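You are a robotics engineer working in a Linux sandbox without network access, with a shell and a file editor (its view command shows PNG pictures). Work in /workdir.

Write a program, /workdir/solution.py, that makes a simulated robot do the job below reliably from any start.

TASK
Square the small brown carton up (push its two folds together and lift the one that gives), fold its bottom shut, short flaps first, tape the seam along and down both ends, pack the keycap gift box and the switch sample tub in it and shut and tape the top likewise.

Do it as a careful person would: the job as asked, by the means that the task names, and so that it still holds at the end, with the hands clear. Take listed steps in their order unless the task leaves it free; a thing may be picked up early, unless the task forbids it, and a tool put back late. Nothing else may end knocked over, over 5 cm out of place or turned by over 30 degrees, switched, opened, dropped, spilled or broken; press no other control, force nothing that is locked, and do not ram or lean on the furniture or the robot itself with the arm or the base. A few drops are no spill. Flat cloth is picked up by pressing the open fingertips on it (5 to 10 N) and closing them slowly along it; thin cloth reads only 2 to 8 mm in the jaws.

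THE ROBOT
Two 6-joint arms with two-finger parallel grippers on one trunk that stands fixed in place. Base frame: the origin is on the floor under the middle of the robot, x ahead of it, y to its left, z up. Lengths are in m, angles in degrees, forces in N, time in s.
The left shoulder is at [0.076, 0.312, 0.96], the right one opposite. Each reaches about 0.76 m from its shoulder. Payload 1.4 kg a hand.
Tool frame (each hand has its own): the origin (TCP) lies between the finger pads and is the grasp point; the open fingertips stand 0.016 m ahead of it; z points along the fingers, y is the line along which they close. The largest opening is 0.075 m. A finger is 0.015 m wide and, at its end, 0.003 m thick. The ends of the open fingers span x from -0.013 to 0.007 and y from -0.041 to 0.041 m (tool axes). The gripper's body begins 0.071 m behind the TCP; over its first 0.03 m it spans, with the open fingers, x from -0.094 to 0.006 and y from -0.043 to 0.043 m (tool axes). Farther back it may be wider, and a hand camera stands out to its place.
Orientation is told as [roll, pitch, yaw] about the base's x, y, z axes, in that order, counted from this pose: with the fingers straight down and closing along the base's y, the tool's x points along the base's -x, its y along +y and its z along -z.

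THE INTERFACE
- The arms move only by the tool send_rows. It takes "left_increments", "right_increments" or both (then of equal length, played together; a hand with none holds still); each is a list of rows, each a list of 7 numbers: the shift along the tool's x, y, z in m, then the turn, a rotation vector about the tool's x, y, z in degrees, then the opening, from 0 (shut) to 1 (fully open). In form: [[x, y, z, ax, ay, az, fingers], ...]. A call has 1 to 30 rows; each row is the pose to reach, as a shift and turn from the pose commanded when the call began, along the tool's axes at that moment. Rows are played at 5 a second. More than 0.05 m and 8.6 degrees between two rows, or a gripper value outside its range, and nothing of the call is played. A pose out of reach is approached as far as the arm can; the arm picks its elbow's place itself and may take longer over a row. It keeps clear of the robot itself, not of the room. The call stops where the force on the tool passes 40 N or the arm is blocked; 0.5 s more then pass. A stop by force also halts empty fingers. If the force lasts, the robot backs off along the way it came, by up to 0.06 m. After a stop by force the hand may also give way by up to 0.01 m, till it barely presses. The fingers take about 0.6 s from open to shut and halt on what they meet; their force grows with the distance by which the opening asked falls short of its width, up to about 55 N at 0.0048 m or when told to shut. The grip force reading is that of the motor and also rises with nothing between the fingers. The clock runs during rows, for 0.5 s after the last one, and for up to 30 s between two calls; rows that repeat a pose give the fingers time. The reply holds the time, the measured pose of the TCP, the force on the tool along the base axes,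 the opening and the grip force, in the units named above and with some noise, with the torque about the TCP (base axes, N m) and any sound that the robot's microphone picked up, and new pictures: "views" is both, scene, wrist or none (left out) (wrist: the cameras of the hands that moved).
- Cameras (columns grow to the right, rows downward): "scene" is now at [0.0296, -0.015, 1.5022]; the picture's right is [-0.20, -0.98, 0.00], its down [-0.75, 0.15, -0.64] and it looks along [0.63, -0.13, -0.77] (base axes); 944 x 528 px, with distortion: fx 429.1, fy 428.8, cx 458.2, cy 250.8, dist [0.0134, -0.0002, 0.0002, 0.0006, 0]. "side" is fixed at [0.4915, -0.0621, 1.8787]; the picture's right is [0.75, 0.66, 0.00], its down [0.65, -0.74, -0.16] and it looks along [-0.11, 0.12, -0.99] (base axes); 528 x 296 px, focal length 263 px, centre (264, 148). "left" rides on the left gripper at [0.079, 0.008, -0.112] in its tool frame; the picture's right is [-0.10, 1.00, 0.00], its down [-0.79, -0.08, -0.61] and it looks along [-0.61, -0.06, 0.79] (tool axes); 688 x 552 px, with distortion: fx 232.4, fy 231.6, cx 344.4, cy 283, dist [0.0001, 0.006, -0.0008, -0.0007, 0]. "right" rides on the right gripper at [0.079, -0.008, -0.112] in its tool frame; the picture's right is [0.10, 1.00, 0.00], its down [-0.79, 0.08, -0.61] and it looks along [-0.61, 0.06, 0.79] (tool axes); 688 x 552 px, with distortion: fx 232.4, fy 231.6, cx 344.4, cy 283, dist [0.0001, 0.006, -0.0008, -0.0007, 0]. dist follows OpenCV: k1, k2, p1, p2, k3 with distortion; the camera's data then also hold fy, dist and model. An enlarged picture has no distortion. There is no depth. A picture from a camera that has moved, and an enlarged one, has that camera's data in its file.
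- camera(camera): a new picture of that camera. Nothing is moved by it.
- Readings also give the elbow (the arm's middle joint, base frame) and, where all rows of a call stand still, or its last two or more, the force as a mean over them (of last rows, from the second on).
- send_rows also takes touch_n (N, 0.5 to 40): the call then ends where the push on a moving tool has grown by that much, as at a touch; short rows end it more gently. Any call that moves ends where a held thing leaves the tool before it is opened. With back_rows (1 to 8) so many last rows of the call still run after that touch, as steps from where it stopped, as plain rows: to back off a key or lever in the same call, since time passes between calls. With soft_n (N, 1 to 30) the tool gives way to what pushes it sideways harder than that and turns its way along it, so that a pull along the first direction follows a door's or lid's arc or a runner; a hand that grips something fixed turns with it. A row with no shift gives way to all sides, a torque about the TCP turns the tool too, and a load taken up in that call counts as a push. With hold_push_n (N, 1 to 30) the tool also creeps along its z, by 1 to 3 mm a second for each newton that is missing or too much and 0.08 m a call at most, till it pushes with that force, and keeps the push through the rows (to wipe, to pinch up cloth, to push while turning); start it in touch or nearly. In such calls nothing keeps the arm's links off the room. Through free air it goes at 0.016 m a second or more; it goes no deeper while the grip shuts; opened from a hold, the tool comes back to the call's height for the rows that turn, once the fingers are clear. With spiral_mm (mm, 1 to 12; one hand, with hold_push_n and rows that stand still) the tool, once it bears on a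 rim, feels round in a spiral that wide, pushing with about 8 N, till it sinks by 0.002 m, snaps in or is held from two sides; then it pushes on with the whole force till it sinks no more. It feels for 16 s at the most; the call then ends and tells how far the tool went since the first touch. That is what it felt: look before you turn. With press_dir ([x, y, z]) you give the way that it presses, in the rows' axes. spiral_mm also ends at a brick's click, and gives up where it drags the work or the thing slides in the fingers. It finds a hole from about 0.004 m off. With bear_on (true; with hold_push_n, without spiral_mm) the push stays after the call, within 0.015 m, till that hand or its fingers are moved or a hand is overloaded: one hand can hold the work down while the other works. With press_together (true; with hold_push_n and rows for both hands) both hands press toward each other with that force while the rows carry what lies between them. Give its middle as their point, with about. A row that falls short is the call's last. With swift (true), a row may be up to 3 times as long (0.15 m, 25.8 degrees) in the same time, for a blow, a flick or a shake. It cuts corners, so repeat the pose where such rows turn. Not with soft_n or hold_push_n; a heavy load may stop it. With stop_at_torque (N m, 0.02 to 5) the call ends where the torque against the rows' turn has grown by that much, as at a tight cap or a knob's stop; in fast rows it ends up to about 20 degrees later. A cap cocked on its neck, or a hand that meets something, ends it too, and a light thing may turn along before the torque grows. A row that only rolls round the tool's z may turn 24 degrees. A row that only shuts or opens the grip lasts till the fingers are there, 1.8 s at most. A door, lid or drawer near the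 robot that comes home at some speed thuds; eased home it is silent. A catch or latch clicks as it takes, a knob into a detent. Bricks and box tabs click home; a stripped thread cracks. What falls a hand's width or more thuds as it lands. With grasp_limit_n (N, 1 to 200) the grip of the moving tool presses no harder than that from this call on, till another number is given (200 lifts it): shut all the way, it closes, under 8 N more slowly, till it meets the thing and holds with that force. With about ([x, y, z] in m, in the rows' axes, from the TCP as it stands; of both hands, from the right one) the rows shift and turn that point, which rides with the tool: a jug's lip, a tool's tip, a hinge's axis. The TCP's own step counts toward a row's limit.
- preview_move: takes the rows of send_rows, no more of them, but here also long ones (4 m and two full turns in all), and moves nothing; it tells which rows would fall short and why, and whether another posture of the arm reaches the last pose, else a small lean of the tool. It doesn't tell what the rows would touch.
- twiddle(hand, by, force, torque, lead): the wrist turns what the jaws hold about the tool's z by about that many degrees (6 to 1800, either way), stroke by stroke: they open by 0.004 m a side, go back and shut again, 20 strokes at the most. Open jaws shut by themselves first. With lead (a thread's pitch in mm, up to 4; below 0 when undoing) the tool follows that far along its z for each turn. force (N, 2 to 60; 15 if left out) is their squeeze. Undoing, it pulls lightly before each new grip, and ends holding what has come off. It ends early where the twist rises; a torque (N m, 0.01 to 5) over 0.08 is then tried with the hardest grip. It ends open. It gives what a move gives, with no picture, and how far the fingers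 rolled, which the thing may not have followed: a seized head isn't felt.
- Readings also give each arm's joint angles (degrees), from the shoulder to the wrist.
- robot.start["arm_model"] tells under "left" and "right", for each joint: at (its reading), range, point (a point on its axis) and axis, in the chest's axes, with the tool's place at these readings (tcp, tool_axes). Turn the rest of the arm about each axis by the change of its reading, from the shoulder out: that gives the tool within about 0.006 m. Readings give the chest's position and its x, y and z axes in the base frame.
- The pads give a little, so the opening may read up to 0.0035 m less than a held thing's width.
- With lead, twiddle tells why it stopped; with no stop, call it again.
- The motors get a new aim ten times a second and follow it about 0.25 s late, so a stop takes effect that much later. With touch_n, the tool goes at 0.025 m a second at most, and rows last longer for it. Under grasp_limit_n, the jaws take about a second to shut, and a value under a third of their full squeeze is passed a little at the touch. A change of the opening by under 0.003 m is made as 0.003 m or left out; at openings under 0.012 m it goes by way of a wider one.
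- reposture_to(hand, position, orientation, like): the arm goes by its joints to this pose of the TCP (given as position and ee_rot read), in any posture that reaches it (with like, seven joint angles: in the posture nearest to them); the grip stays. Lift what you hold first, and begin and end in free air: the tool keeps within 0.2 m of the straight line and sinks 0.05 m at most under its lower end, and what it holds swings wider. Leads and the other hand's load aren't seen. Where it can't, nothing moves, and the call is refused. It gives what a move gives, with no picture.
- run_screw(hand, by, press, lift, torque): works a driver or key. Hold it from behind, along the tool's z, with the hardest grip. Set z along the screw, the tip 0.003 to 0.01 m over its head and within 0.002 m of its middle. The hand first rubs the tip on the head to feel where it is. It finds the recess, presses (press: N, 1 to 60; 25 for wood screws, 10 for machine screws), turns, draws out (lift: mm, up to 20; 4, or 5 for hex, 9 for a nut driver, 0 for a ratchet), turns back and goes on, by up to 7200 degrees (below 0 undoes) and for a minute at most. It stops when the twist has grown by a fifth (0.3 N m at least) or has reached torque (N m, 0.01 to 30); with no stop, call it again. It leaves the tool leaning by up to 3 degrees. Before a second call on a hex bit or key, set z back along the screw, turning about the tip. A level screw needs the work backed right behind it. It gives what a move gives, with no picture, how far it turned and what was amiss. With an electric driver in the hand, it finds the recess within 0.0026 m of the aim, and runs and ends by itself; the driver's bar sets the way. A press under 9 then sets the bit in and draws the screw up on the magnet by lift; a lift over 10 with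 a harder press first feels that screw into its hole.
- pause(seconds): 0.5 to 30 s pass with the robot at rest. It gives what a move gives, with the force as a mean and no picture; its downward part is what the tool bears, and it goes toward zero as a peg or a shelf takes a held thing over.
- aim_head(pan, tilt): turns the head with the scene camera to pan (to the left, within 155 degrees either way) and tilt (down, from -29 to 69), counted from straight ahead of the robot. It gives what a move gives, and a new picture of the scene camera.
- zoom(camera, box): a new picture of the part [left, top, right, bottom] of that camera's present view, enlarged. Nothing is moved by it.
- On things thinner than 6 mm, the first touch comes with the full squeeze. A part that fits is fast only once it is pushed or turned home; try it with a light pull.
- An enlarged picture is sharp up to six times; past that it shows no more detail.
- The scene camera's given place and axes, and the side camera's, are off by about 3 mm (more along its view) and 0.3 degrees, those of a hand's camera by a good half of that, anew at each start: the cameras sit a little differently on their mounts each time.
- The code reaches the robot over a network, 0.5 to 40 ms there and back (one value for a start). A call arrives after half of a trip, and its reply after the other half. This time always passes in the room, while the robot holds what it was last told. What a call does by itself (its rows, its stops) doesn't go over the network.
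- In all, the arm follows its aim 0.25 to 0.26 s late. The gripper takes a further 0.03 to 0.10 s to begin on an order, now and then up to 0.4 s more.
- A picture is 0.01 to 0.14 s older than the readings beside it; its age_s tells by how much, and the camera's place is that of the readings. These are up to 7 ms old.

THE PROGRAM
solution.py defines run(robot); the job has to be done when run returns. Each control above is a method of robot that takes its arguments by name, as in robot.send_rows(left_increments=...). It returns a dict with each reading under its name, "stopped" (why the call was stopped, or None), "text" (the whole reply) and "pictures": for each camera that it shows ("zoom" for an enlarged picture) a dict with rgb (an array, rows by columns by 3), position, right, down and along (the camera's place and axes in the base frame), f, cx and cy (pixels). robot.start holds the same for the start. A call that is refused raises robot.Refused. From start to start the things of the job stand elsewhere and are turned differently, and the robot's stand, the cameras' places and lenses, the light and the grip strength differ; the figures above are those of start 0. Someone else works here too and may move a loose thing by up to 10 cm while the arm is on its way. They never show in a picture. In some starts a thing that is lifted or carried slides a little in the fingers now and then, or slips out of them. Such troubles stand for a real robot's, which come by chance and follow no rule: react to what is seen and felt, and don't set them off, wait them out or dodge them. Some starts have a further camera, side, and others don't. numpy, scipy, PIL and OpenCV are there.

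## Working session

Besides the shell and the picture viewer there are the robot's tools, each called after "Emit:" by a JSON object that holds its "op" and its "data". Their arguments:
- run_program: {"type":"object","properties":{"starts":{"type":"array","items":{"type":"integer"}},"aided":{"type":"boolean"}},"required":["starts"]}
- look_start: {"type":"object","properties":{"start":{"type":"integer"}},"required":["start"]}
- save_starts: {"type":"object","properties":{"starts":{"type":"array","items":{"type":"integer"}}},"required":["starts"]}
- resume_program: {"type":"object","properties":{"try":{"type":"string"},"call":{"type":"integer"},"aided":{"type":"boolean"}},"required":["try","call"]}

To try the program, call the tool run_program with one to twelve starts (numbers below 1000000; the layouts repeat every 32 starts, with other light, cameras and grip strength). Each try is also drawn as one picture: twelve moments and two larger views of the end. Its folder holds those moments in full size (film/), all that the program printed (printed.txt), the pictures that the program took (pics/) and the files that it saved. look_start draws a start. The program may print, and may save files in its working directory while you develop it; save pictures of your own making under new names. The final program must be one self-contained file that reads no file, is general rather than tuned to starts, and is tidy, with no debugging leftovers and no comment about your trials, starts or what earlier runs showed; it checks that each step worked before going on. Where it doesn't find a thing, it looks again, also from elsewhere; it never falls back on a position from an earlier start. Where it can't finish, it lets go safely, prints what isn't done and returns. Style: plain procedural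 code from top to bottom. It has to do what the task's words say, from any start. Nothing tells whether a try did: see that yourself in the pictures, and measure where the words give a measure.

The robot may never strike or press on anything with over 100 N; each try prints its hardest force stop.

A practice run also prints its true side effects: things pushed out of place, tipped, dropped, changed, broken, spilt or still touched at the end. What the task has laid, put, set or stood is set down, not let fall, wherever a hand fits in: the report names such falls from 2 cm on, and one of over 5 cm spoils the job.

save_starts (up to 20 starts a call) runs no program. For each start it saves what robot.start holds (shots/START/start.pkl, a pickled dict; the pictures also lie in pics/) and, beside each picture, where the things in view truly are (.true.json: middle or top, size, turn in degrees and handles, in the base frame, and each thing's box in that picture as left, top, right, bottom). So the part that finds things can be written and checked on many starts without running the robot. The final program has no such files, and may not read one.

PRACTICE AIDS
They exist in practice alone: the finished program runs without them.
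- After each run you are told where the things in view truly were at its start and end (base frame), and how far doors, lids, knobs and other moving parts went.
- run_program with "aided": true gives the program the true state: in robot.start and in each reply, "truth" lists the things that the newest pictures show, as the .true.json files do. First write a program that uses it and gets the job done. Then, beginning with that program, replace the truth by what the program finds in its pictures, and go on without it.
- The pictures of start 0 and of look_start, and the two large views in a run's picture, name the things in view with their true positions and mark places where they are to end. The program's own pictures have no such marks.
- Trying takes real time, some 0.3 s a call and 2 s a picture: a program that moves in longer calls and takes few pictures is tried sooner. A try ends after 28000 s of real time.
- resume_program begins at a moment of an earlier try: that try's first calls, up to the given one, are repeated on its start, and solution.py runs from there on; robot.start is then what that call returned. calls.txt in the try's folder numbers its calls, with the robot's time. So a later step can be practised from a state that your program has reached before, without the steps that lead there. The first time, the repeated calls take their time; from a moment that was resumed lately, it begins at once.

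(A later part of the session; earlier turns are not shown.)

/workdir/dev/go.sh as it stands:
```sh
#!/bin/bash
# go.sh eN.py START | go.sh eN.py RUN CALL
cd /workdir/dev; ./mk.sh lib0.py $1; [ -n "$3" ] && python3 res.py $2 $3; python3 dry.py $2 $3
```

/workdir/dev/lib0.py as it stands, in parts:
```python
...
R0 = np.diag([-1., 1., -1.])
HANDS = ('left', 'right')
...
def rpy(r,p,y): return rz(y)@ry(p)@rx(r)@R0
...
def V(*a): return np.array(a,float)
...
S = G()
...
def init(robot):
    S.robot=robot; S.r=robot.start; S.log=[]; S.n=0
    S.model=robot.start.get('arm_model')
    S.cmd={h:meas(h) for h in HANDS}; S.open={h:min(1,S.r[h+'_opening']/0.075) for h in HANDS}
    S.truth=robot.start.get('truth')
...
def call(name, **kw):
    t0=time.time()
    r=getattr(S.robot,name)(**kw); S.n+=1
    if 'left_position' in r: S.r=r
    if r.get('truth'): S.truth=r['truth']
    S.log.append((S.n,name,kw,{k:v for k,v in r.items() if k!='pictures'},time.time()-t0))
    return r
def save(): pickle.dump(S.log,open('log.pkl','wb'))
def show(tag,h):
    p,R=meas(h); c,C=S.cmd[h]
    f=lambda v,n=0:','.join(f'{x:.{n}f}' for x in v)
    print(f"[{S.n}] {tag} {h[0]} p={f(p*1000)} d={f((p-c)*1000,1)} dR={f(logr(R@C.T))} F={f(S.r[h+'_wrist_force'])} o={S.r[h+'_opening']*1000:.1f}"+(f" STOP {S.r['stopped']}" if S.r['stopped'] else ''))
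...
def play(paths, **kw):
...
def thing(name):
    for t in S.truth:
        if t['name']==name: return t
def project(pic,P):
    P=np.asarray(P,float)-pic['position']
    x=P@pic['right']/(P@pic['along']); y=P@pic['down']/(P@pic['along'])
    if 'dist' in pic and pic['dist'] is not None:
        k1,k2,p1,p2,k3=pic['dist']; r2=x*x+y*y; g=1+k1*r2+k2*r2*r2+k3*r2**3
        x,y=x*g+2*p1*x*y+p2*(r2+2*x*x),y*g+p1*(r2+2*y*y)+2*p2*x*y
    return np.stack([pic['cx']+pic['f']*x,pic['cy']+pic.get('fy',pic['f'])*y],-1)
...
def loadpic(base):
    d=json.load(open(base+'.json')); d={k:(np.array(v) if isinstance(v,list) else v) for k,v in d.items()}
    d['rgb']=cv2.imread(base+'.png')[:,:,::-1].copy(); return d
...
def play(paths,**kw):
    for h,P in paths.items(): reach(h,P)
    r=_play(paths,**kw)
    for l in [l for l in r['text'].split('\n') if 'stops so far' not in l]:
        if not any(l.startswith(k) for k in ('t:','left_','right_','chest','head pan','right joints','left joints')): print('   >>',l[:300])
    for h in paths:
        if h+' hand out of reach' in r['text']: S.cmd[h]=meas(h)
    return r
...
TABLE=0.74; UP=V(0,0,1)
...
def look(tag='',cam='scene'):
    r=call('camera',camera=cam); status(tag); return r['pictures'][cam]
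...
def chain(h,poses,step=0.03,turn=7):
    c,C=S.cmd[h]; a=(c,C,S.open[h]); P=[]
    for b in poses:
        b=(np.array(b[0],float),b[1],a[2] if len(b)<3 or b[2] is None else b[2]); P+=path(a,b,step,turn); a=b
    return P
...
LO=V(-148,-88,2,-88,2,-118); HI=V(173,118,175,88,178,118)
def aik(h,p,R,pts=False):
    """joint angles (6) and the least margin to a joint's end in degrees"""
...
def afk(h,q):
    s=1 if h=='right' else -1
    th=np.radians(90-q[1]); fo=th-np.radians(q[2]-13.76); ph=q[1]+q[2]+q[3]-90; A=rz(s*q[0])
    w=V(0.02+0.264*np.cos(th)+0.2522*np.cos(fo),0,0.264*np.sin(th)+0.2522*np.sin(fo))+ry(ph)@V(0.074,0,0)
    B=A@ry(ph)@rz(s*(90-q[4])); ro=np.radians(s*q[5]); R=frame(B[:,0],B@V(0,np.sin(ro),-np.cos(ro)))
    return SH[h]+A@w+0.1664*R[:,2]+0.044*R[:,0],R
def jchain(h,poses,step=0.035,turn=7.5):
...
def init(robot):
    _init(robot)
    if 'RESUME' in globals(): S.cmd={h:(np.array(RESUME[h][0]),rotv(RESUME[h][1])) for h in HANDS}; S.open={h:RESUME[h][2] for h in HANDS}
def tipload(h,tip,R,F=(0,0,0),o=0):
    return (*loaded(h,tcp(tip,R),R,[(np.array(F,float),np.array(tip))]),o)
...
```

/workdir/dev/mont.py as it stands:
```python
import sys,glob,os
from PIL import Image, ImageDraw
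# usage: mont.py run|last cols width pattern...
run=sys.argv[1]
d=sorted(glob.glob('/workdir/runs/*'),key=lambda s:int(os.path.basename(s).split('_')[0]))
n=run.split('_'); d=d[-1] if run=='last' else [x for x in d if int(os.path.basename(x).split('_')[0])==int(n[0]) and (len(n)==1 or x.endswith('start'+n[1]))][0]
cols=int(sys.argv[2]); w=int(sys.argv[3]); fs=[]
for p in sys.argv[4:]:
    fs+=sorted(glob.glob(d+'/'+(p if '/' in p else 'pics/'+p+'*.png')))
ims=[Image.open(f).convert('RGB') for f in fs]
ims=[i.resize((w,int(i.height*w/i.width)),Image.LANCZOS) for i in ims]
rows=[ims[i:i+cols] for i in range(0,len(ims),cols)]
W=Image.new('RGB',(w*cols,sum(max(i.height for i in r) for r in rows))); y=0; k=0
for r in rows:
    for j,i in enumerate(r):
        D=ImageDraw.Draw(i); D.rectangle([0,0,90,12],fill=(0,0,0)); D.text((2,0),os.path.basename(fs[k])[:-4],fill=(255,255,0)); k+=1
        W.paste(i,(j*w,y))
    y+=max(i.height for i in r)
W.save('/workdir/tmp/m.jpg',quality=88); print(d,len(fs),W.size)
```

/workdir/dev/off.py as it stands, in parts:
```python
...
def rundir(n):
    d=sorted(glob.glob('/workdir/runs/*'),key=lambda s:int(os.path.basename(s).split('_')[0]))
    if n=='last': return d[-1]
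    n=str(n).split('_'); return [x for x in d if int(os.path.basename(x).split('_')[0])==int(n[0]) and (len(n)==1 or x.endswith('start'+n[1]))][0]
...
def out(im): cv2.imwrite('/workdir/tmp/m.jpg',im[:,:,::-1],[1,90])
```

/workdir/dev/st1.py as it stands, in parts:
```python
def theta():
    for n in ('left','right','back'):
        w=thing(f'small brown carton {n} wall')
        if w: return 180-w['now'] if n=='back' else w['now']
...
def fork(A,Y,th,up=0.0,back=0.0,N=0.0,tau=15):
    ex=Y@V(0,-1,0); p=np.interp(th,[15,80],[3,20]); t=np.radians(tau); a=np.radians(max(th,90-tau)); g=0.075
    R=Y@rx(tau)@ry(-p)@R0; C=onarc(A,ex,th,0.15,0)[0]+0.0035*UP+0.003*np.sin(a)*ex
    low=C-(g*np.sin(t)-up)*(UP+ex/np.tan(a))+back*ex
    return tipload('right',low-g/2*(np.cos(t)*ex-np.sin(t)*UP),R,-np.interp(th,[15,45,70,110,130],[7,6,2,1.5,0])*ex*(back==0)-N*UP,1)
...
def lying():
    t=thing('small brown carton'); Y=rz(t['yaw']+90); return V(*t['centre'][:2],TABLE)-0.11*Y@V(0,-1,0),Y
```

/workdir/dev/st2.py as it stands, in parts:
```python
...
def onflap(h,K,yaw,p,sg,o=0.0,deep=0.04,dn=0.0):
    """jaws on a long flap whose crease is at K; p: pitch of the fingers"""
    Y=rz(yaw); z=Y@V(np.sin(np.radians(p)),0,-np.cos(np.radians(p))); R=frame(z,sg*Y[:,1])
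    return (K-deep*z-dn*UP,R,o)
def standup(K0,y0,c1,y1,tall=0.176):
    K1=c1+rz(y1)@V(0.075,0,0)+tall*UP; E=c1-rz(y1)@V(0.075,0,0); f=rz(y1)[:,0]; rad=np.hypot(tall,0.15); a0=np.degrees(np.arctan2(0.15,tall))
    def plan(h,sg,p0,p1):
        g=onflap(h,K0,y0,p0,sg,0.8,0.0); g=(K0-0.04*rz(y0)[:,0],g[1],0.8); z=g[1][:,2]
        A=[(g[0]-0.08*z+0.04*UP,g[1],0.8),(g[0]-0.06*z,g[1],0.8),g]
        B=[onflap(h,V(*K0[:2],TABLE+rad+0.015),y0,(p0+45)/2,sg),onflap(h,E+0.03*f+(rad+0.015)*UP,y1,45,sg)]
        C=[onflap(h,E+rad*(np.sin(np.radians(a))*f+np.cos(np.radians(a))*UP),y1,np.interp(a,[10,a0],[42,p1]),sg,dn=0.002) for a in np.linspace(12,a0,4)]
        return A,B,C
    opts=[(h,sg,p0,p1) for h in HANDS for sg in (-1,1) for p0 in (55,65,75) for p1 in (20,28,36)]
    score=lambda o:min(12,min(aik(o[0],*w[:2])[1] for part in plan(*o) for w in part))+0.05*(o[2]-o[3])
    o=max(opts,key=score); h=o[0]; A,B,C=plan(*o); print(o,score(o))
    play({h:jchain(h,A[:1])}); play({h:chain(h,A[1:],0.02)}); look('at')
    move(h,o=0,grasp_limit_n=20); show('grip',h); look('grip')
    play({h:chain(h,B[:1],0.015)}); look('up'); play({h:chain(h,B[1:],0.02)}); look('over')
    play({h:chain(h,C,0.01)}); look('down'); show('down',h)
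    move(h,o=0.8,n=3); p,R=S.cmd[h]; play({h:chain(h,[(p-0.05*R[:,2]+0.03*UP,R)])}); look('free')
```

Emit:
{"op": "resume_program", "data": {"try": "036_start18", "call": 25, "aided": true}}

```text
start 18: the program crashed; ended at 71 s after 13 calls; force stops 0; side effects: none; picture: runs/039_start18/film.png
truly, at the start (base frame, m): small brown carton middle [0.476, -0.118, 0.742], turned -89.0 degrees; keycap gift box middle [0.51, 0.196, 0.758], turned -162.0 degrees; small brown carton inside top [0.431, -0.119, 0.818], turned -89.0 degrees; switch sample tub middle [0.338, 0.175, 0.761], turned 173.0 degrees; small brown carton front bottom flap middle [0.387, -0.119, 0.742], turned to 0.0 degrees (shut 90.0, open 0.0); small brown carton left bottom flap middle [0.39, -0.084, 0.748], turned to 0.0 degrees (shut 90.0, open 0.0); small brown carton back bottom flap middle [0.389, -0.269, 0.751], turned to 0.0 degrees (shut 90.0, open 0.0); small brown carton left wall middle [0.475, -0.083, 0.748], turned to 2.0 degrees (shut 90.0, open 0.0); small brown carton back wall middle [0.478, -0.268, 0.751], turned to 178.0 degrees (shut 90.0, open 0.0); small brown carton left top flap middle [0.56, -0.082, 0.748], turned to 0.0 degrees (shut 90.0, open 0.0); small brown carton front top flap middle [0.565, -0.117, 0.742], turned to 0.0 degrees (shut 90.0, open 0.0); small brown carton back top flap middle [0.567, -0.267, 0.751], turned to 0.0 degrees (shut 90.0, open 0.0); folded green t-shirt middle [0.436, 0.514, 0.77], turned -89.0 degrees; folded green t-shirt middle [0.433, 0.505, 0.75], turned -91.0 degrees; macro pad leaflet middle [0.721, -0.2, 0.873], turned 90.0 degrees; teal tape gun middle [0.554, -0.506, 0.769], turned 3.0 degrees
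truly, at the end (base frame, m): small brown carton middle [0.487, -0.042, 0.742], turned -110.0 degrees; keycap gift box middle [0.51, 0.204, 0.758], turned -167.0 degrees; small brown carton inside top [0.445, -0.027, 0.818], turned -110.0 degrees; switch sample tub middle [0.338, 0.175, 0.761], turned 173.0 degrees; small brown carton back wall middle [0.454, -0.134, 0.86], turned to 130.5 degrees (shut 90.0, open 0.0); small brown carton back top flap middle [0.537, -0.164, 0.86], turned to 0.0 degrees (shut 90.0, open 0.0); small brown carton back bottom flap middle [0.37, -0.103, 0.858], turned to 1.6 degrees (shut 90.0, open 0.0); small brown carton left wall middle [0.509, 0.017, 0.802], turned to 49.5 degrees (shut 90.0, open 0.0); small brown carton left top flap middle [0.589, -0.013, 0.802], turned to 0.0 degrees (shut 90.0, open 0.0); small brown carton left bottom flap middle [0.429, 0.046, 0.802], turned to 0.6 degrees (shut 90.0, open 0.0); small brown carton right wall middle [0.432, -0.193, 0.8], turned to 49.5 degrees (shut 90.0, open 0.0); small brown carton front top flap middle [0.571, -0.073, 0.742], turned to 0.6 degrees (shut 90.0, open 0.0); small brown carton right top flap middle [0.512, -0.222, 0.799], turned to -0.0 degrees (shut 90.0, open 0.0); small brown carton front bottom flap middle [0.404, -0.012, 0.743], turned to 1.2 degrees (shut 90.0, open 0.0); small brown carton right bottom flap middle [0.352, -0.164, 0.799], turned to -1.4 degrees (shut 90.0, open 0.0); folded green t-shirt middle [0.436, 0.514, 0.77], turned -89.0 degrees
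truly, parts that move: small brown carton front bottom flap turns from 90 (shut) to 0 (open) degrees: 0 at the start, 0 to 1.3 on the way, 1.2 at the end; small brown carton left bottom flap turns from 90 (shut) to 0 (open) degrees: 0 at the start, 0 to 0.6 on the way, 0.6 at the end; small brown carton back bottom flap turns from 90 (shut) to 0 (open) degrees: 0 at the start, 0 to 2.1 on the way, 1.6 at the end; small brown carton left wall turns from 90 (shut) to 0 (open) degrees: 2 at the start, 2 to 81.8 on the way, 49.5 at the end; small brown carton back wall turns from 90 (shut) to 0 (open) degrees: 178 at the start, 98.2 to 178 on the way, 130.5 at the end; small brown carton left top flap turns from 90 (shut) to 0 (open) degrees: 0 at the start, 0 to 0 on the way, 0 at the end; small brown carton front top flap turns from 90 (shut) to 0 (open) degrees: 0 at the start, 0 to 0.7 on the way, 0.6 at the end; small brown carton back top flap turns from 90 (shut) to 0 (open) degrees: 0 at the start, 0 to 0 on the way, 0 at the end
('right', -1, 75, 20) 14.75
[4] at C=487,-43,742 y-110 t0 Kbf=2.1 Fbf=1.2 Lbf=0.6 Rbf=-1.4 Ftf=0.6 Kw=138.3 Lw=41.7 Rw=41.7
[5] grip r p=383,-94,892 d=0.4,1.0,-0.1 dR=-0,-0,0 F=-0,-0,0 o=0.0
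[6] grip C=487,-42,742 y-110 t0 Kbf=1.6 Fbf=1.2 Lbf=0.6 Rbf=-1.4 Ftf=0.6 Kw=130.5 Lw=49.5 Rw=49.5
[8] up C=487,-42,742 y-110 t0 Kbf=1.6 Fbf=1.2 Lbf=0.6 Rbf=-1.4 Kw=130.5 Lw=49.5 Rw=49.5
[10] over C=487,-42,742 y-110 t0 Kbf=1.6 Fbf=1.2 Lbf=0.6 Rbf=-1.4 Kw=130.5 Lw=49.5 Rw=49.5
[12] down C=487,-42,742 y-110 t0 Kbf=1.6 Fbf=1.2 Lbf=0.6 Rbf=-1.4 Ftf=0.6 Kw=130.5 Lw=49.5 Rw=49.5
[12] down r p=501,-49,953 d=-0.1,0.9,1.3 dR=-0,-0,-0 F=-4,-4,-1 o=0.0
UNREACH right 2 3 [ 0.4842 -0.05    1.0286] [-20.   0.  90.] [ 39.  54.  16.  94. 102. -53.]
Traceback (most recent call last):
  File "solution.py", line 335, in run
    standup(K,thing('small brown carton')['yaw']+90,V(0.44,-0.05,TABLE),0)
    ~~~~~~~^^^^^^^^^^^^^^^^^^^^^^^^^^^^^^^^^^^^^^^^^^^^^^^^^^^^^^^^^^^^^^^
  File "solution.py", line 329, in standup
    move(h,o=0.8,n=3); p,R=S.cmd[h]; play({h:chain(h,[(p-0.05*R[:,2]+0.03*UP,R)])}); look('free')
                                     ~~~~^^^^^^^^^^^^^^^^^^^^^^^^^^^^^^^^^^^^^^^^^^
  File "solution.py", line 122, in play
    for h,P in paths.items(): reach(h,P)
                              ~~~~~^^^^^
  File "solution.py", line 173, in reach
    if verbose: print('UNREACH',h,i,len(P),p,to_rpy(R).round(),q.round()); raise RuntimeError('unreachable')
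                                                                           ^^^^^^^^^^^^^^^^^^^^^^^^^^^^^^^^^
RuntimeError: unreachable
```

```bash
cd /workdir/dev; python3 - <<'E'
from off import *
st=pickle.load(open('/workdir/shots/0/start.pkl','rb')); print([k for k in st])
for n in range(0,32,2):
    s=pickle.load(open(f'/workdir/shots/{n}/start.pkl','rb'))
    e=[]
    for h in HANDS:
        q=np.delete(np.array(s[h+'_joint angles']),2); p,R=afk(h,q); e.append(np.round((p-s[h+'_position'])*1000,1).tolist())
    T={}
    for f in glob.glob(f'/workdir/shots/{n}/pics/*.true.json'):
        for t in json.load(open(f))['things']: T[t['name']]=t
    k=[k for k in s if 'chest' in k]
    print(n,s[k[0]],np.round(np.array(s[k[1]])[0],4),e,T['keycap gift box']['foot_top_z'],T['keycap gift box']['size'],T['switch sample tub']['size'],T.get('small brown carton',{}).get('size'))
E
```

```text
['stopped', 'text', 't', 'left_position', 'left_ee_rot', 'left_wrist_force', 'left_torque', 'left_opening', 'left_grasp_force', 'left_joint angles', 'left_elbow', 'right_position', 'right_ee_rot', 'right_wrist_force', 'right_torque', 'right_opening', 'right_grasp_force', 'right_joint angles', 'right_elbow', 'chest position', 'chest axes', 'head pan, tilt', 'pictures', 'arm_model']
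0 [0.0002, -0.0, 0.9599] [ 1.     -0.0002  0.    ] [[-0.0, 0.1, -0.1], [0.1, 0.2, 0.1]] [0.74, 0.776] [0.11, 0.052, 0.036] [0.053, 0.053, 0.042] [0.22, 0.101, 0.004]
2 [0.0001, -0.0, 0.9599] [ 1.     -0.0002  0.    ] [[-0.4, 0.2, 0.3], [0.3, -0.3, 0.1]] [0.74, 0.776] [0.11, 0.052, 0.036] [0.053, 0.053, 0.042] [0.22, 0.101, 0.004]
4 [-0.0001, 0.0001, 0.9599] [ 1.     -0.0002  0.    ] [[0.1, 0.1, 0.3], [0.0, -0.2, -0.2]] [0.74, 0.776] [0.11, 0.052, 0.036] [0.053, 0.053, 0.042] [0.22, 0.101, 0.004]
6 [-0.0001, -0.0001, 0.9602] [ 1.     -0.0002  0.    ] [[-0.4, -0.2, -0.5], [-0.2, -0.1, 0.2]] [0.74, 0.776] [0.11, 0.052, 0.036] [0.053, 0.053, 0.042] [0.22, 0.101, 0.004]
8 [0.0, 0.0, 0.96] [ 1.     -0.0002  0.    ] [[-0.1, -0.4, -0.2], [0.1, 0.3, -0.3]] [0.74, 0.776] [0.11, 0.052, 0.036] [0.053, 0.053, 0.042] [0.22, 0.101, 0.004]
10 [-0.0, 0.0001, 0.9599] [ 1.     -0.0002  0.    ] [[-0.0, -0.2, 0.1], [-0.4, -0.2, -0.2]] [0.74, 0.776] [0.11, 0.052, 0.036] [0.053, 0.053, 0.042] [0.22, 0.101, 0.004]
12 [0.0, -0.0, 0.9601] [ 1.     -0.0002  0.    ] [[0.2, 0.2, 0.0], [0.1, 0.3, -0.1]] [0.74, 0.776] [0.11, 0.052, 0.036] [0.053, 0.053, 0.042] [0.22, 0.101, 0.004]
14 [0.0001, -0.0003, 0.9599] [ 1.     -0.0002  0.    ] [[-0.3, -0.2, -0.5], [-0.1, 0.2, 0.1]] [0.74, 0.776] [0.11, 0.052, 0.036] [0.053, 0.053, 0.042] [0.22, 0.101, 0.004]
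16 [-0.0002, 0.0001, 0.9601] [ 1.     -0.0002  0.    ] [[-0.1, 0.0, -0.0], [0.4, -0.3, -0.3]] [0.74, 0.776] [0.11, 0.052, 0.036] [0.053, 0.053, 0.042] [0.22, 0.101, 0.004]
18 [0.0002, 0.0001, 0.96] [ 1.     -0.0002  0.    ] [[-0.0, 0.2, 0.0], [-0.2, -0.1, -0.1]] [0.74, 0.776] [0.11, 0.052, 0.036] [0.053, 0.053, 0.042] [0.22, 0.101, 0.004]
20 [-0.0001, -0.0001, 0.96] [ 1.     -0.0002  0.    ] [[-0.0, 0.4, -0.0], [-0.1, 0.1, -0.3]] [0.74, 0.776] [0.11, 0.052, 0.036] [0.053, 0.053, 0.042] [0.22, 0.101, 0.004]
22 [0.0001, 0.0001, 0.9602] [ 1.     -0.0002  0.    ] [[-0.2, -0.1, -0.0], [0.2, 0.0, 0.2]] [0.74, 0.776] [0.11, 0.052, 0.036] [0.053, 0.053, 0.042] [0.22, 0.101, 0.004]
24 [-0.0, 0.0001, 0.9598] [ 1.     -0.0002  0.    ] [[-0.4, -0.1, -0.1], [-0.2, 0.3, -0.0]] [0.74, 0.776] [0.11, 0.052, 0.036] [0.053, 0.053, 0.042] [0.22, 0.101, 0.004]
26 [-0.0002, -0.0001, 0.9599] [ 1.     -0.0002  0.    ] [[0.2, -0.1, 0.1], [0.0, 0.1, -0.3]] [0.74, 0.776] [0.11, 0.052, 0.036] [0.053, 0.053, 0.042] [0.22, 0.101, 0.004]
28 [0.0001, -0.0001, 0.9599] [ 1.     -0.0002  0.    ] [[-0.1, -0.1, -0.4], [0.1, 0.2, 0.0]] [0.74, 0.776] [0.11, 0.052, 0.036] [0.053, 0.053, 0.042] [0.22, 0.101, 0.004]
30 [-0.0, -0.0001, 0.96] [ 1.     -0.0002  0.    ] [[-0.0, 0.0, 0.2], [-0.2, 0.2, 0.3]] [0.74, 0.776] [0.11, 0.052, 0.036] [0.053, 0.053, 0.042] [0.22, 0.101, 0.004]
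```

```bash
cd /workdir/dev; cat >> lib0.py <<'E'
def rx(a): c,s=np.cos(np.radians(a)),np.sin(np.radians(a)); return np.array([[1,0,0],[0,c,-s],[0,s,c]])
def ry(a): c,s=np.cos(np.radians(a)),np.sin(np.radians(a)); return np.array([[c,0,s],[0,1,0],[-s,0,c]])
def rz(a): c,s=np.cos(np.radians(a)),np.sin(np.radians(a)); return np.array([[c,-s,0],[s,c,0],[0,0,1]])
def spheres(h,p,R,o=1,load=None):
    w=0.0375*o; L=[(-0.003,s*(w+0.0015),0.014,0.002) for s in (-1,1)]
    for s in (-1,1):
        for k in (0.3,0.6,1.0):
            y=s*min(0.043,w+0.003+0.02*k); L+=[(0.006,y,0.016-0.087*k,0.0),(-0.013-0.081*k,y,0.016-0.087*k,0.0)]
        L+=[(x,s*0.043,z,0) for x in (0.006,-0.044,-0.094) for z in (-0.071,-0.1)]
    L=np.array(L+[(-0.044,0,-0.125,0.036),(0.079,0,-0.112,0.018),(0.04,0,-0.12,0.008)]+(load or [])); q,m,a=aik(h,p,R,True)
    arm=[(*a[3],0.045),(*a[2],0.045)]+[(*(a[2]+(a[1]-a[2])*k),0.04) for k in (0.25,0.5,0.75,1)]+[(*(a[1]+(a[0]-a[1])*k),0.045) for k in (0.25,0.5)]
    return np.vstack([np.c_[p+L[:,:3]@R.T,L[:,3]],arm])
def boxd(P,c,Q,half):
    d=np.abs((P[:,:3]-c)@Q)-half
    return np.linalg.norm(np.maximum(d,0),axis=1)+np.minimum(d.max(1),0)-P[:,3]
def apart(P,Q): return (np.linalg.norm(P[:,None,:3]-Q[None,:,:3],axis=2)-P[:,None,3]-Q[None,:,3]).min()
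S.edge=0.28; S.boxes={}; S.load={'left':None,'right':None}
def room(P,skip=()):
    B=[(V(S.edge+0.5,0,0.7),np.eye(3),V(0.5,2,0.04)),(V(S.edge+0.47,0,0.87),np.eye(3),V(0.09,2,0.135)),(V(S.edge+0.45,0,0.77),np.eye(3),V(0.105,2,0.04)),(V(0,0,0.85),np.eye(3),V(0.155,0.4,0.043)),(V(0,0,1.3),np.eye(3),V(0.07,0.09,0.4))]
    return min(boxd(P,*b).min() for b in B+[b for k,b in S.boxes.items() if k not in skip])
def other(h): return 'left' if h=='right' else 'right'
def travel(h,p,R,o=None,step=0.04,turn=8):
    o0=S.open[h]; o=o0 if o is None else o; g=other(h); O=spheres(g,*S.cmd[g],S.open[g],S.load[g])
    def clear(q): P=spheres(h,*afk(h,q),max(o,o0),S.load[h]); return min(room(P),apart(P,O)-0.02)
    qa,qb=aik(h,*S.cmd[h])[0],aik(h,p,R)[0]; ca,cb=clear(qa),clear(qb); pa=S.cmd[h][0]
    def ok(q0,q1):
        n=int(abs(q1-q0).max()/4)+2
        for k in np.linspace(0,1,n)[1:]:
            q=q0+(q1-q0)*k; t=afk(h,q)[0]
            if clear(q)<min(0.03,ca-0.003+0.15*np.linalg.norm(t-pa),cb-0.003+0.15*np.linalg.norm(t-p)): return False
        return True
    way=[qb] if ok(qa,qb) else None; rng=np.random.default_rng(0); lo,hi=LO+6,HI-6; lo[2]=26
    def near(q,k): return np.clip(q+k*(V(0,-18,4,0,0,0)+rng.normal(size=6)*V(10,12,15,15,12,8)),lo,hi)
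    A,B=[qa],[qb]
    for i in range(200):
        if way: break
        a,b=near(qa,0.3+i*0.02),near(qb,0.3+i*0.02)
        if ok(qa,a):
            A.append(a); way=next(([a,x,qb] for x in B[:8] if ok(a,x)),None)
        if not way and ok(b,qb):
            B.append(b); way=next(([x,b,qb] for x in A[:8] if ok(x,b)),None)
    if not way: raise RuntimeError(f'no way for {h} {ca} {cb}')
    P=jchain(h,[afk(h,q) for q in way],step,turn)
    return play({h:[(a,b,o0+(o-o0)*min(1,(k+1)/3)) for k,(a,b,_) in enumerate(P)]})
def boxes(carton):
    """obstacles from the true state; carton: (centre, yaw, half sizes)"""
    S.boxes['carton']=(np.array(carton[0]),rz(carton[1]),V(*carton[2]))
    for n in ('keycap gift box','switch sample tub','teal tape gun'):
        t=thing(n)
        if t: S.boxes[n]=(np.array(t['centre']),rz(t['yaw']),np.array(t['size'])/2)
E
python3 - <<'E'
s=open('/workdir/dev/st2.py').read()
s=s.replace("play({h:jchain(h,A[:1])}); play({h:chain(h,A[1:],0.02)})","travel(h,*A[0]); play({h:chain(h,A[1:],0.02)})")
s=s.replace("play({h:chain(h,[(p-0.05*R[:,2]+0.03*UP,R)])}); look('free')","play({h:chain(h,[(p-0.06*R[:,2],rz(y1)@ry(-10)@rz(-y1)@R)])}); look('free')")
open('/workdir/dev/st2.py','w').write(s)
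E
cat > e7.py <<'E'
def run(robot):
    init(robot)
    try:
        A,Y=lying(); ex=Y@V(0,-1,0); th=np.radians(max(70,theta())); K=A+(0.11+0.15*np.cos(th))*ex+(0.005+0.15*np.sin(th))*UP-0.0505*Y[:,0]
        play({'right':chain('right',[(S.cmd['right'][0]+0.06*UP+0.05*ex,S.cmd['right'][1])])})
        yaw=thing('small brown carton')['yaw']+90; boxes((A+0.125*ex+0.075*UP,yaw,(0.127,0.127,0.08))); travel('left',V(0.3,0.4,1.0),rpy(0,-15,0))
        standup(K,yaw,V(0.44,-0.05,TABLE),0)
    finally:
        save()
E
time ./go.sh "st1.py st2.py e7.py" 36 25 | tail -4
```

```text
dry ok 16 calls 20 s; margins {'left': 21, 'right': 19}
real	0m0.755s
user	0m1.054s
sys	0m0.101s
```

Emit:
{"op": "resume_program", "data": {"try": "036_start18", "call": 25, "aided": true}}

```text
start 18: the program ran to its end; ended at 73 s after 16 calls; force stops 0; side effects: none; picture: runs/040_start18/film.png
truly, at the start (base frame, m): small brown carton middle [0.476, -0.118, 0.742], turned -89.0 degrees; keycap gift box middle [0.51, 0.196, 0.758], turned -162.0 degrees; small brown carton inside top [0.431, -0.119, 0.818], turned -89.0 degrees; switch sample tub middle [0.338, 0.175, 0.761], turned 173.0 degrees; small brown carton front bottom flap middle [0.387, -0.119, 0.742], turned to 0.0 degrees (shut 90.0, open 0.0); small brown carton left bottom flap middle [0.39, -0.084, 0.748], turned to 0.0 degrees (shut 90.0, open 0.0); small brown carton back bottom flap middle [0.389, -0.269, 0.751], turned to 0.0 degrees (shut 90.0, open 0.0); small brown carton left wall middle [0.475, -0.083, 0.748], turned to 2.0 degrees (shut 90.0, open 0.0); small brown carton back wall middle [0.478, -0.268, 0.751], turned to 178.0 degrees (shut 90.0, open 0.0); small brown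 carton left top flap middle [0.56, -0.082, 0.748], turned to 0.0 degrees (shut 90.0, open 0.0); small brown carton front top flap middle [0.565, -0.117, 0.742], turned to 0.0 degrees (shut 90.0, open 0.0); small brown carton back top flap middle [0.567, -0.267, 0.751], turned to 0.0 degrees (shut 90.0, open 0.0); folded green t-shirt middle [0.436, 0.514, 0.77], turned -89.0 degrees; folded green t-shirt middle [0.433, 0.505, 0.75], turned -91.0 degrees; macro pad leaflet middle [0.721, -0.2, 0.873], turned 90.0 degrees; teal tape gun middle [0.554, -0.506, 0.769], turned 3.0 degrees
truly, at the end (base frame, m): small brown carton middle [0.361, 0.009, 0.866], turned -96.0 degrees; keycap gift box middle [0.51, 0.204, 0.758], turned -167.0 degrees; small brown carton inside top [0.437, 0.001, 0.911], turned -96.0 degrees; switch sample tub middle [0.338, 0.175, 0.761], turned 173.0 degrees; small brown carton back bottom flap middle [0.499, -0.057, 0.955], turned to 1.0 degrees (shut 90.0, open 0.0); small brown carton right bottom flap middle [0.418, -0.136, 0.951], turned to -1.4 degrees (shut 90.0, open 0.0); small brown carton back wall middle [0.499, -0.057, 0.866], turned to 110.0 degrees (shut 90.0, open 0.0); small brown carton front bottom flap middle [0.361, 0.009, 0.955], turned to 0.6 degrees (shut 90.0, open 0.0); small brown carton left bottom flap middle [0.442, 0.087, 0.951], turned to 0.0 degrees (shut 90.0, open 0.0); small brown carton right wall middle [0.418, -0.135, 0.866], turned to 70.0 degrees (shut 90.0, open 0.0); small brown carton left wall middle [0.442, 0.087, 0.866], turned to 70.0 degrees (shut 90.0, open 0.0); small brown carton back top flap middle [0.499, -0.057, 0.778], turned to 0.0 degrees (shut 90.0, open 0.0); small brown carton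 right top flap middle [0.418, -0.135, 0.782], turned to -0.0 degrees (shut 90.0, open 0.0); small brown carton front top flap middle [0.361, 0.009, 0.778], turned to 1.3 degrees (shut 90.0, open 0.0); small brown carton left top flap middle [0.442, 0.087, 0.782], turned to -0.5 degrees (shut 90.0, open 0.0); folded green t-shirt middle [0.436, 0.514, 0.77], turned -89.0 degrees
truly, parts that move: small brown carton front bottom flap turns from 90 (shut) to 0 (open) degrees: 0 at the start, 0 to 0.6 on the way, 0.6 at the end; small brown carton left bottom flap turns from 90 (shut) to 0 (open) degrees: 0 at the start, 0 to 0 on the way, 0 at the end; small brown carton back bottom flap turns from 90 (shut) to 0 (open) degrees: 0 at the start, -12.4 to 14 on the way, 1 at the end; small brown carton left wall turns from 90 (shut) to 0 (open) degrees: 2 at the start, 2 to 79.2 on the way, 70 at the end; small brown carton back wall turns from 90 (shut) to 0 (open) degrees: 178 at the start, 100.8 to 178 on the way, 110 at the end; small brown carton left top flap turns from 90 (shut) to 0 (open) degrees: 0 at the start, -0.5 to 0 on the way, -0.5 at the end; small brown carton front top flap turns from 90 (shut) to 0 (open) degrees: 0 at the start, 0 to 8.9 on the way, 1.3 at the end; small brown carton back top flap turns from 90 (shut) to 0 (open) degrees: 0 at the start, 0 to 0 on the way, 0 at the end
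('right', -1, 75, 20) 14.75
[5] at C=474,-70,742 y-92 t0 Ftf=0.7 Kw=100.8 Lw=79.2 Rw=79.2
[6] grip r p=382,-102,899 d=-1.1,-7.5,6.7 dR=-2,-2,-2 F=0,1,-0 o=2.8
[7] grip C=472,-40,745 y-94 t2 Kbf=-12.4 Fbf=0.6 Ftf=0.7 Kw=116.4 Lw=63.6 Rw=63.6
[9] up C=382,-47,824 y-93 t31 Kbf=-0.8 Fbf=0.6 Ftf=1.4 Kw=105.3 Lw=74.7 Rw=74.7
[11] over C=313,-2,843 y-93 t47 Kbf=-0.8 Fbf=0.6 Ftf=1.4 Kw=105.1 Lw=74.9 Rw=74.9
[13] down C=380,1,865 y-94 t86 Kbf=14.0 Fbf=0.6 Rbf=-2.2 Ftf=8.9 Kw=110.0 Lw=70.0 Rw=70.0
[13] down r p=510,-54,960 d=8.3,-3.7,8.6 dR=-1,-2,1 F=-4,-5,4 o=3.2
[16] free C=361,9,866 y-96 t90 Kbf=1.0 Fbf=0.6 Rbf=-1.4 Ftf=1.3 Kw=110.0 Lw=70.0 Rw=70.0
```

```bash
cd /workdir/dev; python3 mont.py last 4 320 '*scene'
```

```text
/workdir/runs/040_start18 7 (1280, 356)
```

View /workdir/tmp/m.jpg

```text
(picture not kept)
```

```bash
cd /workdir/dev
python3 - <<'E'
s=open('st2.py').read()
s=s.replace("g=onflap(h,K0,y0,p0,sg,0.8,0.0); g=(K0-0.04*rz(y0)[:,0],g[1],0.8); z=g[1][:,2]","g=onflap(h,K0+0.004*UP,y0,p0,sg,0.8); z=g[1][:,2]")
s=s.replace("A=[(g[0]-0.08*z+0.04*UP,g[1],0.8),(g[0]-0.06*z,g[1],0.8),g]","A=[(g[0]-0.08*z+0.02*UP,g[1],0.8),(g[0]-0.06*z-0.012*UP,g[1],0.8),g]")
open('st2.py','w').write(s)
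E
cat > st3.py <<'E'
def upright():
    f,b=[thing(f'small brown carton {n} wall') for n in ('front','back')]; t=thing('small brown carton'); Y=rz(t['yaw']+90); th=np.radians(theta())
    return V(*t['centre'][:2],TABLE)+Y@V(0.075*np.sin(th),-0.075*np.cos(th),0),t['yaw']+90
def onshort(h,c,yaw,zc,a,rho=0.055,out=0.0,p=22,tilt=28,off=0.03,F=0.0):
    sg=-1 if h=='left' else 1; Y=rz(yaw); inw=Y@V(0,sg,0); s,k=np.sin(np.radians(a)),np.cos(np.radians(a)); n=-k*inw+s*UP
    tip=V(*c[:2],zc)-0.108*inw+rho*(s*inw+k*UP)+(0.004+out)*n+off*Y[:,0]
    R=Y@ry(-p)@rx(sg*tilt)@rz(sg*90)@R0
    return tipload(h,tip+0.003*R[:,0],R,-F*n,0)
def shorts(c,yaw,zc,tops):
    for h in HANDS: travel(h,*onshort(h,c,yaw,zc,0,0.065,0.07))
    a0=-25
    for top in tops:
        A=np.linspace(a0,top,22); play({h:chain(h,[onshort(h,c,yaw,zc,a,F=1.5*(a>0)) for a in A]) for h in HANDS}); look(f'to {top}'); [show('',h) for h in HANDS]
        a0=max(top-85,10); play({h:chain(h,[onshort(h,c,yaw,zc,a,out=0.012*(top-a)/(top-a0)) for a in np.linspace(top,a0,10)]) for h in HANDS}); look('rest')
E
cat > e7.py <<'E'
def run(robot):
    init(robot)
    try:
        A,Y=lying(); call('pause',seconds=25); look()
        play({'right':[fork(A,Y,th,np.interp(th,[90,115],[0.008,0])) for th in np.arange(135,64,-3)]}); look('rest')
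        A,Y=lying(); ex=Y@V(0,-1,0); th=np.radians(min(85,theta())); K=A+(0.11+0.15*np.cos(th))*ex+(0.005+0.15*np.sin(th))*UP-0.0505*Y[:,0]
        play({'right':chain('right',[(S.cmd['right'][0]+0.06*UP+0.05*ex,S.cmd['right'][1])])})
        yaw=thing('small brown carton')['yaw']+90; boxes((A+0.125*ex+0.075*UP,yaw,(0.127,0.127,0.08))); travel('left',V(0.3,0.4,1.0),rpy(0,-15,0))
        standup(K,yaw,V(0.44,-0.02,TABLE),0)
        c,yaw=upright() if 'Fake' not in str(type(robot)) else (V(0.43,0,0.74),0); boxes((c+0.125*UP,yaw,(0.08,0.125,0.127)))
        p,R=S.cmd['right']; travel('right',V(0.3,-0.4,1.0),rpy(0,-15,0))
        shorts(c,yaw,TABLE+0.176,(90,115,135))
    finally:
        save()
E
./go.sh "st1.py st2.py st3.py e7.py" 36 23 | tail -4
```

```text
dry ok 35 calls 54 s; margins {'left': 15, 'right': 22}
```

Emit:
{"op": "resume_program", "data": {"try": "036_start18", "call": 23, "aided": true}}

```text
start 18: the program ran to its end; ended at 122 s after 35 calls; force stops 6, the hardest at 56 N; side effects: parcel carton left bottom is still touched; parcel carton right bottom is still touched; picture: runs/041_start18/film.png
truly, at the start (base frame, m): small brown carton middle [0.476, -0.118, 0.742], turned -89.0 degrees; keycap gift box middle [0.51, 0.196, 0.758], turned -162.0 degrees; small brown carton inside top [0.431, -0.119, 0.818], turned -89.0 degrees; switch sample tub middle [0.338, 0.175, 0.761], turned 173.0 degrees; small brown carton front bottom flap middle [0.387, -0.119, 0.742], turned to 0.0 degrees (shut 90.0, open 0.0); small brown carton left bottom flap middle [0.39, -0.084, 0.748], turned to 0.0 degrees (shut 90.0, open 0.0); small brown carton back bottom flap middle [0.389, -0.269, 0.751], turned to 0.0 degrees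 (shut 90.0, open 0.0); small brown carton left wall middle [0.475, -0.083, 0.748], turned to 2.0 degrees (shut 90.0, open 0.0); small brown carton back wall middle [0.478, -0.268, 0.751], turned to 178.0 degrees (shut 90.0, open 0.0); small brown carton left top flap middle [0.56, -0.082, 0.748], turned to 0.0 degrees (shut 90.0, open 0.0); small brown carton front top flap middle [0.565, -0.117, 0.742], turned to 0.0 degrees (shut 90.0, open 0.0); small brown carton back top flap middle [0.567, -0.267, 0.751], turned to 0.0 degrees (shut 90.0, open 0.0); folded green t-shirt middle [0.436, 0.514, 0.77], turned -89.0 degrees; folded green t-shirt middle [0.433, 0.505, 0.75], turned -91.0 degrees; macro pad leaflet middle [0.721, -0.2, 0.873], turned 90.0 degrees; teal tape gun middle [0.554, -0.506, 0.769], turned 3.0 degrees
truly, at the end (base frame, m): small brown carton middle [0.368, 0.048, 0.866], turned -104.0 degrees; keycap gift box middle [0.51, 0.204, 0.758], turned -167.0 degrees; small brown carton inside top [0.443, 0.03, 0.911], turned -104.0 degrees; switch sample tub middle [0.338, 0.175, 0.761], turned 173.0 degrees; small brown carton left bottom flap middle [0.465, 0.125, 0.951], turned to 1.7 degrees (shut 90.0, open 0.0); small brown carton right bottom flap middle [0.412, -0.09, 0.951], turned to 0.9 degrees (shut 90.0, open 0.0); small brown carton right wall middle [0.412, -0.091, 0.866], turned to 80.2 degrees (shut 90.0, open 0.0); small brown carton left wall middle [0.465, 0.126, 0.866], turned to 80.2 degrees (shut 90.0, open 0.0); small brown carton back bottom flap middle [0.503, -0.011, 0.955], turned to 9.8 degrees (shut 90.0, open 0.0); small brown carton front bottom flap middle [0.368, 0.048, 0.955], turned to -0.0 degrees (shut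 90.0, open 0.0); small brown carton back wall middle [0.509, -0.013, 0.866], turned to 99.8 degrees (shut 90.0, open 0.0); small brown carton right top flap middle [0.411, -0.092, 0.781], turned to -1.2 degrees (shut 90.0, open 0.0); small brown carton left top flap middle [0.465, 0.125, 0.781], turned to 1.2 degrees (shut 90.0, open 0.0); small brown carton back top flap middle [0.505, -0.012, 0.778], turned to 5.7 degrees (shut 90.0, open 0.0); small brown carton front top flap middle [0.366, 0.048, 0.778], turned to -3.2 degrees (shut 90.0, open 0.0); macro pad leaflet middle [0.721, -0.2, 0.873], turned 90.0 degrees
truly, parts that move: small brown carton front bottom flap turns from 90 (shut) to 0 (open) degrees: 0 at the start, 0 to 0 on the way, -0 at the end; small brown carton left bottom flap turns from 90 (shut) to 0 (open) degrees: 0 at the start, 0 to 3.2 on the way, 1.7 at the end; small brown carton back bottom flap turns from 90 (shut) to 0 (open) degrees: 0 at the start, -10.3 to 27.6 on the way, 9.8 at the end; small brown carton left wall turns from 90 (shut) to 0 (open) degrees: 2 at the start, 2 to 135 on the way, 80.2 at the end; small brown carton back wall turns from 90 (shut) to 0 (open) degrees: 178 at the start, 45 to 178 on the way, 99.8 at the end; small brown carton left top flap turns from 90 (shut) to 0 (open) degrees: 0 at the start, 0 to 1.2 on the way, 1.2 at the end; small brown carton front top flap turns from 90 (shut) to 0 (open) degrees: 0 at the start, -4.3 to 12.8 on the way, -3.2 at the end; small brown carton back top flap turns from 90 (shut) to 0 (open) degrees: 0 at the start, -0.5 to 6 on the way, 5.7 at the end
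 d=0.0,0.0,0.0 dR=0,0,0 F=-2,-4,3 o=0.0 STOP stopped in row 22 (right hand): the force on the tool passed its limit at 42 N (the readings are from after the stop); the commanded pose is now the measured one
   >> stopped in row 4 (right hand): the force on the tool passed its limit at 50 N (the readings are from after the stop); the commanded pose is now the measured one
[27] rest C=400,7,866 y-91 t90 Kbf=10.0 Lbf=2.7 Rbf=2.1 Ktf=5.7 Ftf=-3.3 Kw=92.6 Lw=87.4 Rw=87.4
   >> stopped in row 16 (right hand): the force on the tool passed its limit at 48 N (the readings are from after the stop); the commanded pose is now the measured one
[29] to 115 C=375,16,866 y-99 t90 Kbf=10.0 Lbf=2.8 Rbf=1.9 Ktf=5.0 Ftf=-3.0 Kw=93.6 Lw=86.4 Rw=86.4
[29]  l p=494,120,985 d=0.0,0.0,0.0 dR=0,0,0 F=-3,4,0 o=0.0 STOP stopped in row 16 (right hand): the force on the tool passed its limit at 48 N (the readings are from after the stop); the commanded pose is now the measured one
[29]  r p=465,-139,969 d=0.0,0.0,0.0 dR=0,0,0 F=-3,-5,4 o=0.0 STOP stopped in row 16 (right hand): the force on the tool passed its limit at 48 N (the readings are from after the stop); the commanded pose is now the measured one
   >> stopped in row 4 (right hand): the force on the tool passed its limit at 56 N (the readings are from after the stop); the commanded pose is now the measured one
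[31] rest C=379,28,866 y-100 t90 Kbf=9.9 Lbf=3.0 Rbf=1.6 Ktf=5.4 Ftf=-2.2 Ltf=1.2 Rtf=-1.2 Kw=95.5 Lw=84.5 Rw=84.5
   >> stopped in row 13 (right hand): the force on the tool passed its limit at 42 N (the readings are from after the stop); the commanded pose is now the measured one
[33] to 135 C=354,39,866 y-103 t90 Kbf=9.8 Lbf=3.2 Rbf=1.3 Ktf=6.0 Ftf=-3.1 Ltf=1.2 Rtf=-1.2 Kw=97.6 Lw=82.4 Rw=82.4
[33]  l p=499,118,987 d=0.0,0.0,0.0 dR=0,0,0 F=-3,4,2 o=0.0 STOP stopped in row 13 (right hand): the force on the tool passed its limit at 42 N (the readings are from after the stop); the commanded pose is now the measured one
[33]  r p=448,-140,954 d=0.0,0.0,0.0 dR=0,0,0 F=-3,-5,2 o=0.0 STOP stopped in row 13 (right hand): the force on the tool passed its limit at 42 N (the readings are from after the stop); the commanded pose is now the measured one
   >> stopped in row 3 (right hand): the force on the tool passed its limit at 48 N (the readings are from after the stop); the commanded pose is now the measured one
[35] rest C=368,48,866 y-104 t90 Kbf=9.8 Lbf=1.7 Rbf=0.9 Ktf=5.7 Ftf=-3.2 Ltf=1.2 Rtf=-1.2 Kw=99.8 Lw=80.2 Rw=80.2
```

```bash
cd /workdir/dev; head -16 ../runs/041_start18/printed.txt | cut -c1-200; python3 - <<'E'
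from off import *
import glob
fs=sorted(glob.glob(rundir(41)+'/pics/*scene.png')); ims=[]
for f in fs[-7:-4]:
    p=loadpic(f[:-4]); u=project(p,V(0.44,0,0.92)).astype(int); im=p['rgb'][max(0,u[1]-110):u[1]+110,u[0]-150:u[0]+150]; ims.append(cv2.resize(im,(450,330)))
out(np.hstack(ims))
E
```

```text
[2]  C=473,-74,742 y-92 t0 Ftf=0.7 Kw=45.0 Lw=135.0 Rw=135.0
[4] rest C=474,-72,742 y-92 t0 Ftf=0.7 Kw=87.4 Lw=92.6 Rw=92.6
('left', 1, 75, 28) 14.35
[9] at C=474,-72,742 y-92 t0 Ftf=0.7 Kw=87.4 Lw=92.6 Rw=92.6
[10] grip l p=384,-82,910 d=-0.4,0.5,0.9 dR=0,-1,0 F=0,2,1 o=3.0
[11] grip C=471,-70,744 y-93 t3 Kbf=-10.3 Ftf=2.4 Kw=89.1 Lw=90.9 Rw=90.9
[13] up C=393,-73,819 y-93 t30 Ftf=1.3 Kw=89.7 Lw=90.3 Rw=90.3
[15] over C=322,-9,833 y-91 t45 Ftf=1.3 Kw=90.1 Lw=89.9 Rw=89.9
[17] down C=386,-13,863 y-91 t85 Kbf=27.6 Ftf=12.8 Kw=85.0 Lw=95.0 Rw=95.0
[17] down l p=509,-19,963 d=13.0,1.1,14.1 dR=1,-4,-0 F=-3,4,4 o=3.2
[20] free C=354,-8,866 y-90 t90 Kbf=10.1 Kw=87.9 Lw=92.1 Rw=92.1
   >> stopped in row 22 (right hand): the force on the tool passed its limit at 42 N (the readings are from after the stop); the commanded pose is now the measured one
[25] to 90 C=393,3,866 y-91 t90 Kbf=10.0 Lbf=2.6 Rbf=2.2 Ktf=5.1 Ftf=-4.3 Kw=92.2 Lw=87.8 Rw=87.8
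[25]  l p=494,125,984 d=0.0,0.0,0.0 dR=0,0,0 F=-5,5,5 o=0.0 STOP stopped in row 22 (right hand): the force on the tool passed its limit at 42 N (the readings are from after the stop); the commanded po
[25]  r p=492,-130,984 d=0.0,0.0,0.0 dR=0,0,0 F=-2,-4,3 o=0.0 STOP stopped in row 22 (right hand): the force on the tool passed its limit at 42 N (the readings are from after the stop); the commanded 
   >> stopped in row 4 (right hand): the force on the tool passed its limit at 50 N (the readings are from after the stop); the commanded pose is now the measured one
```

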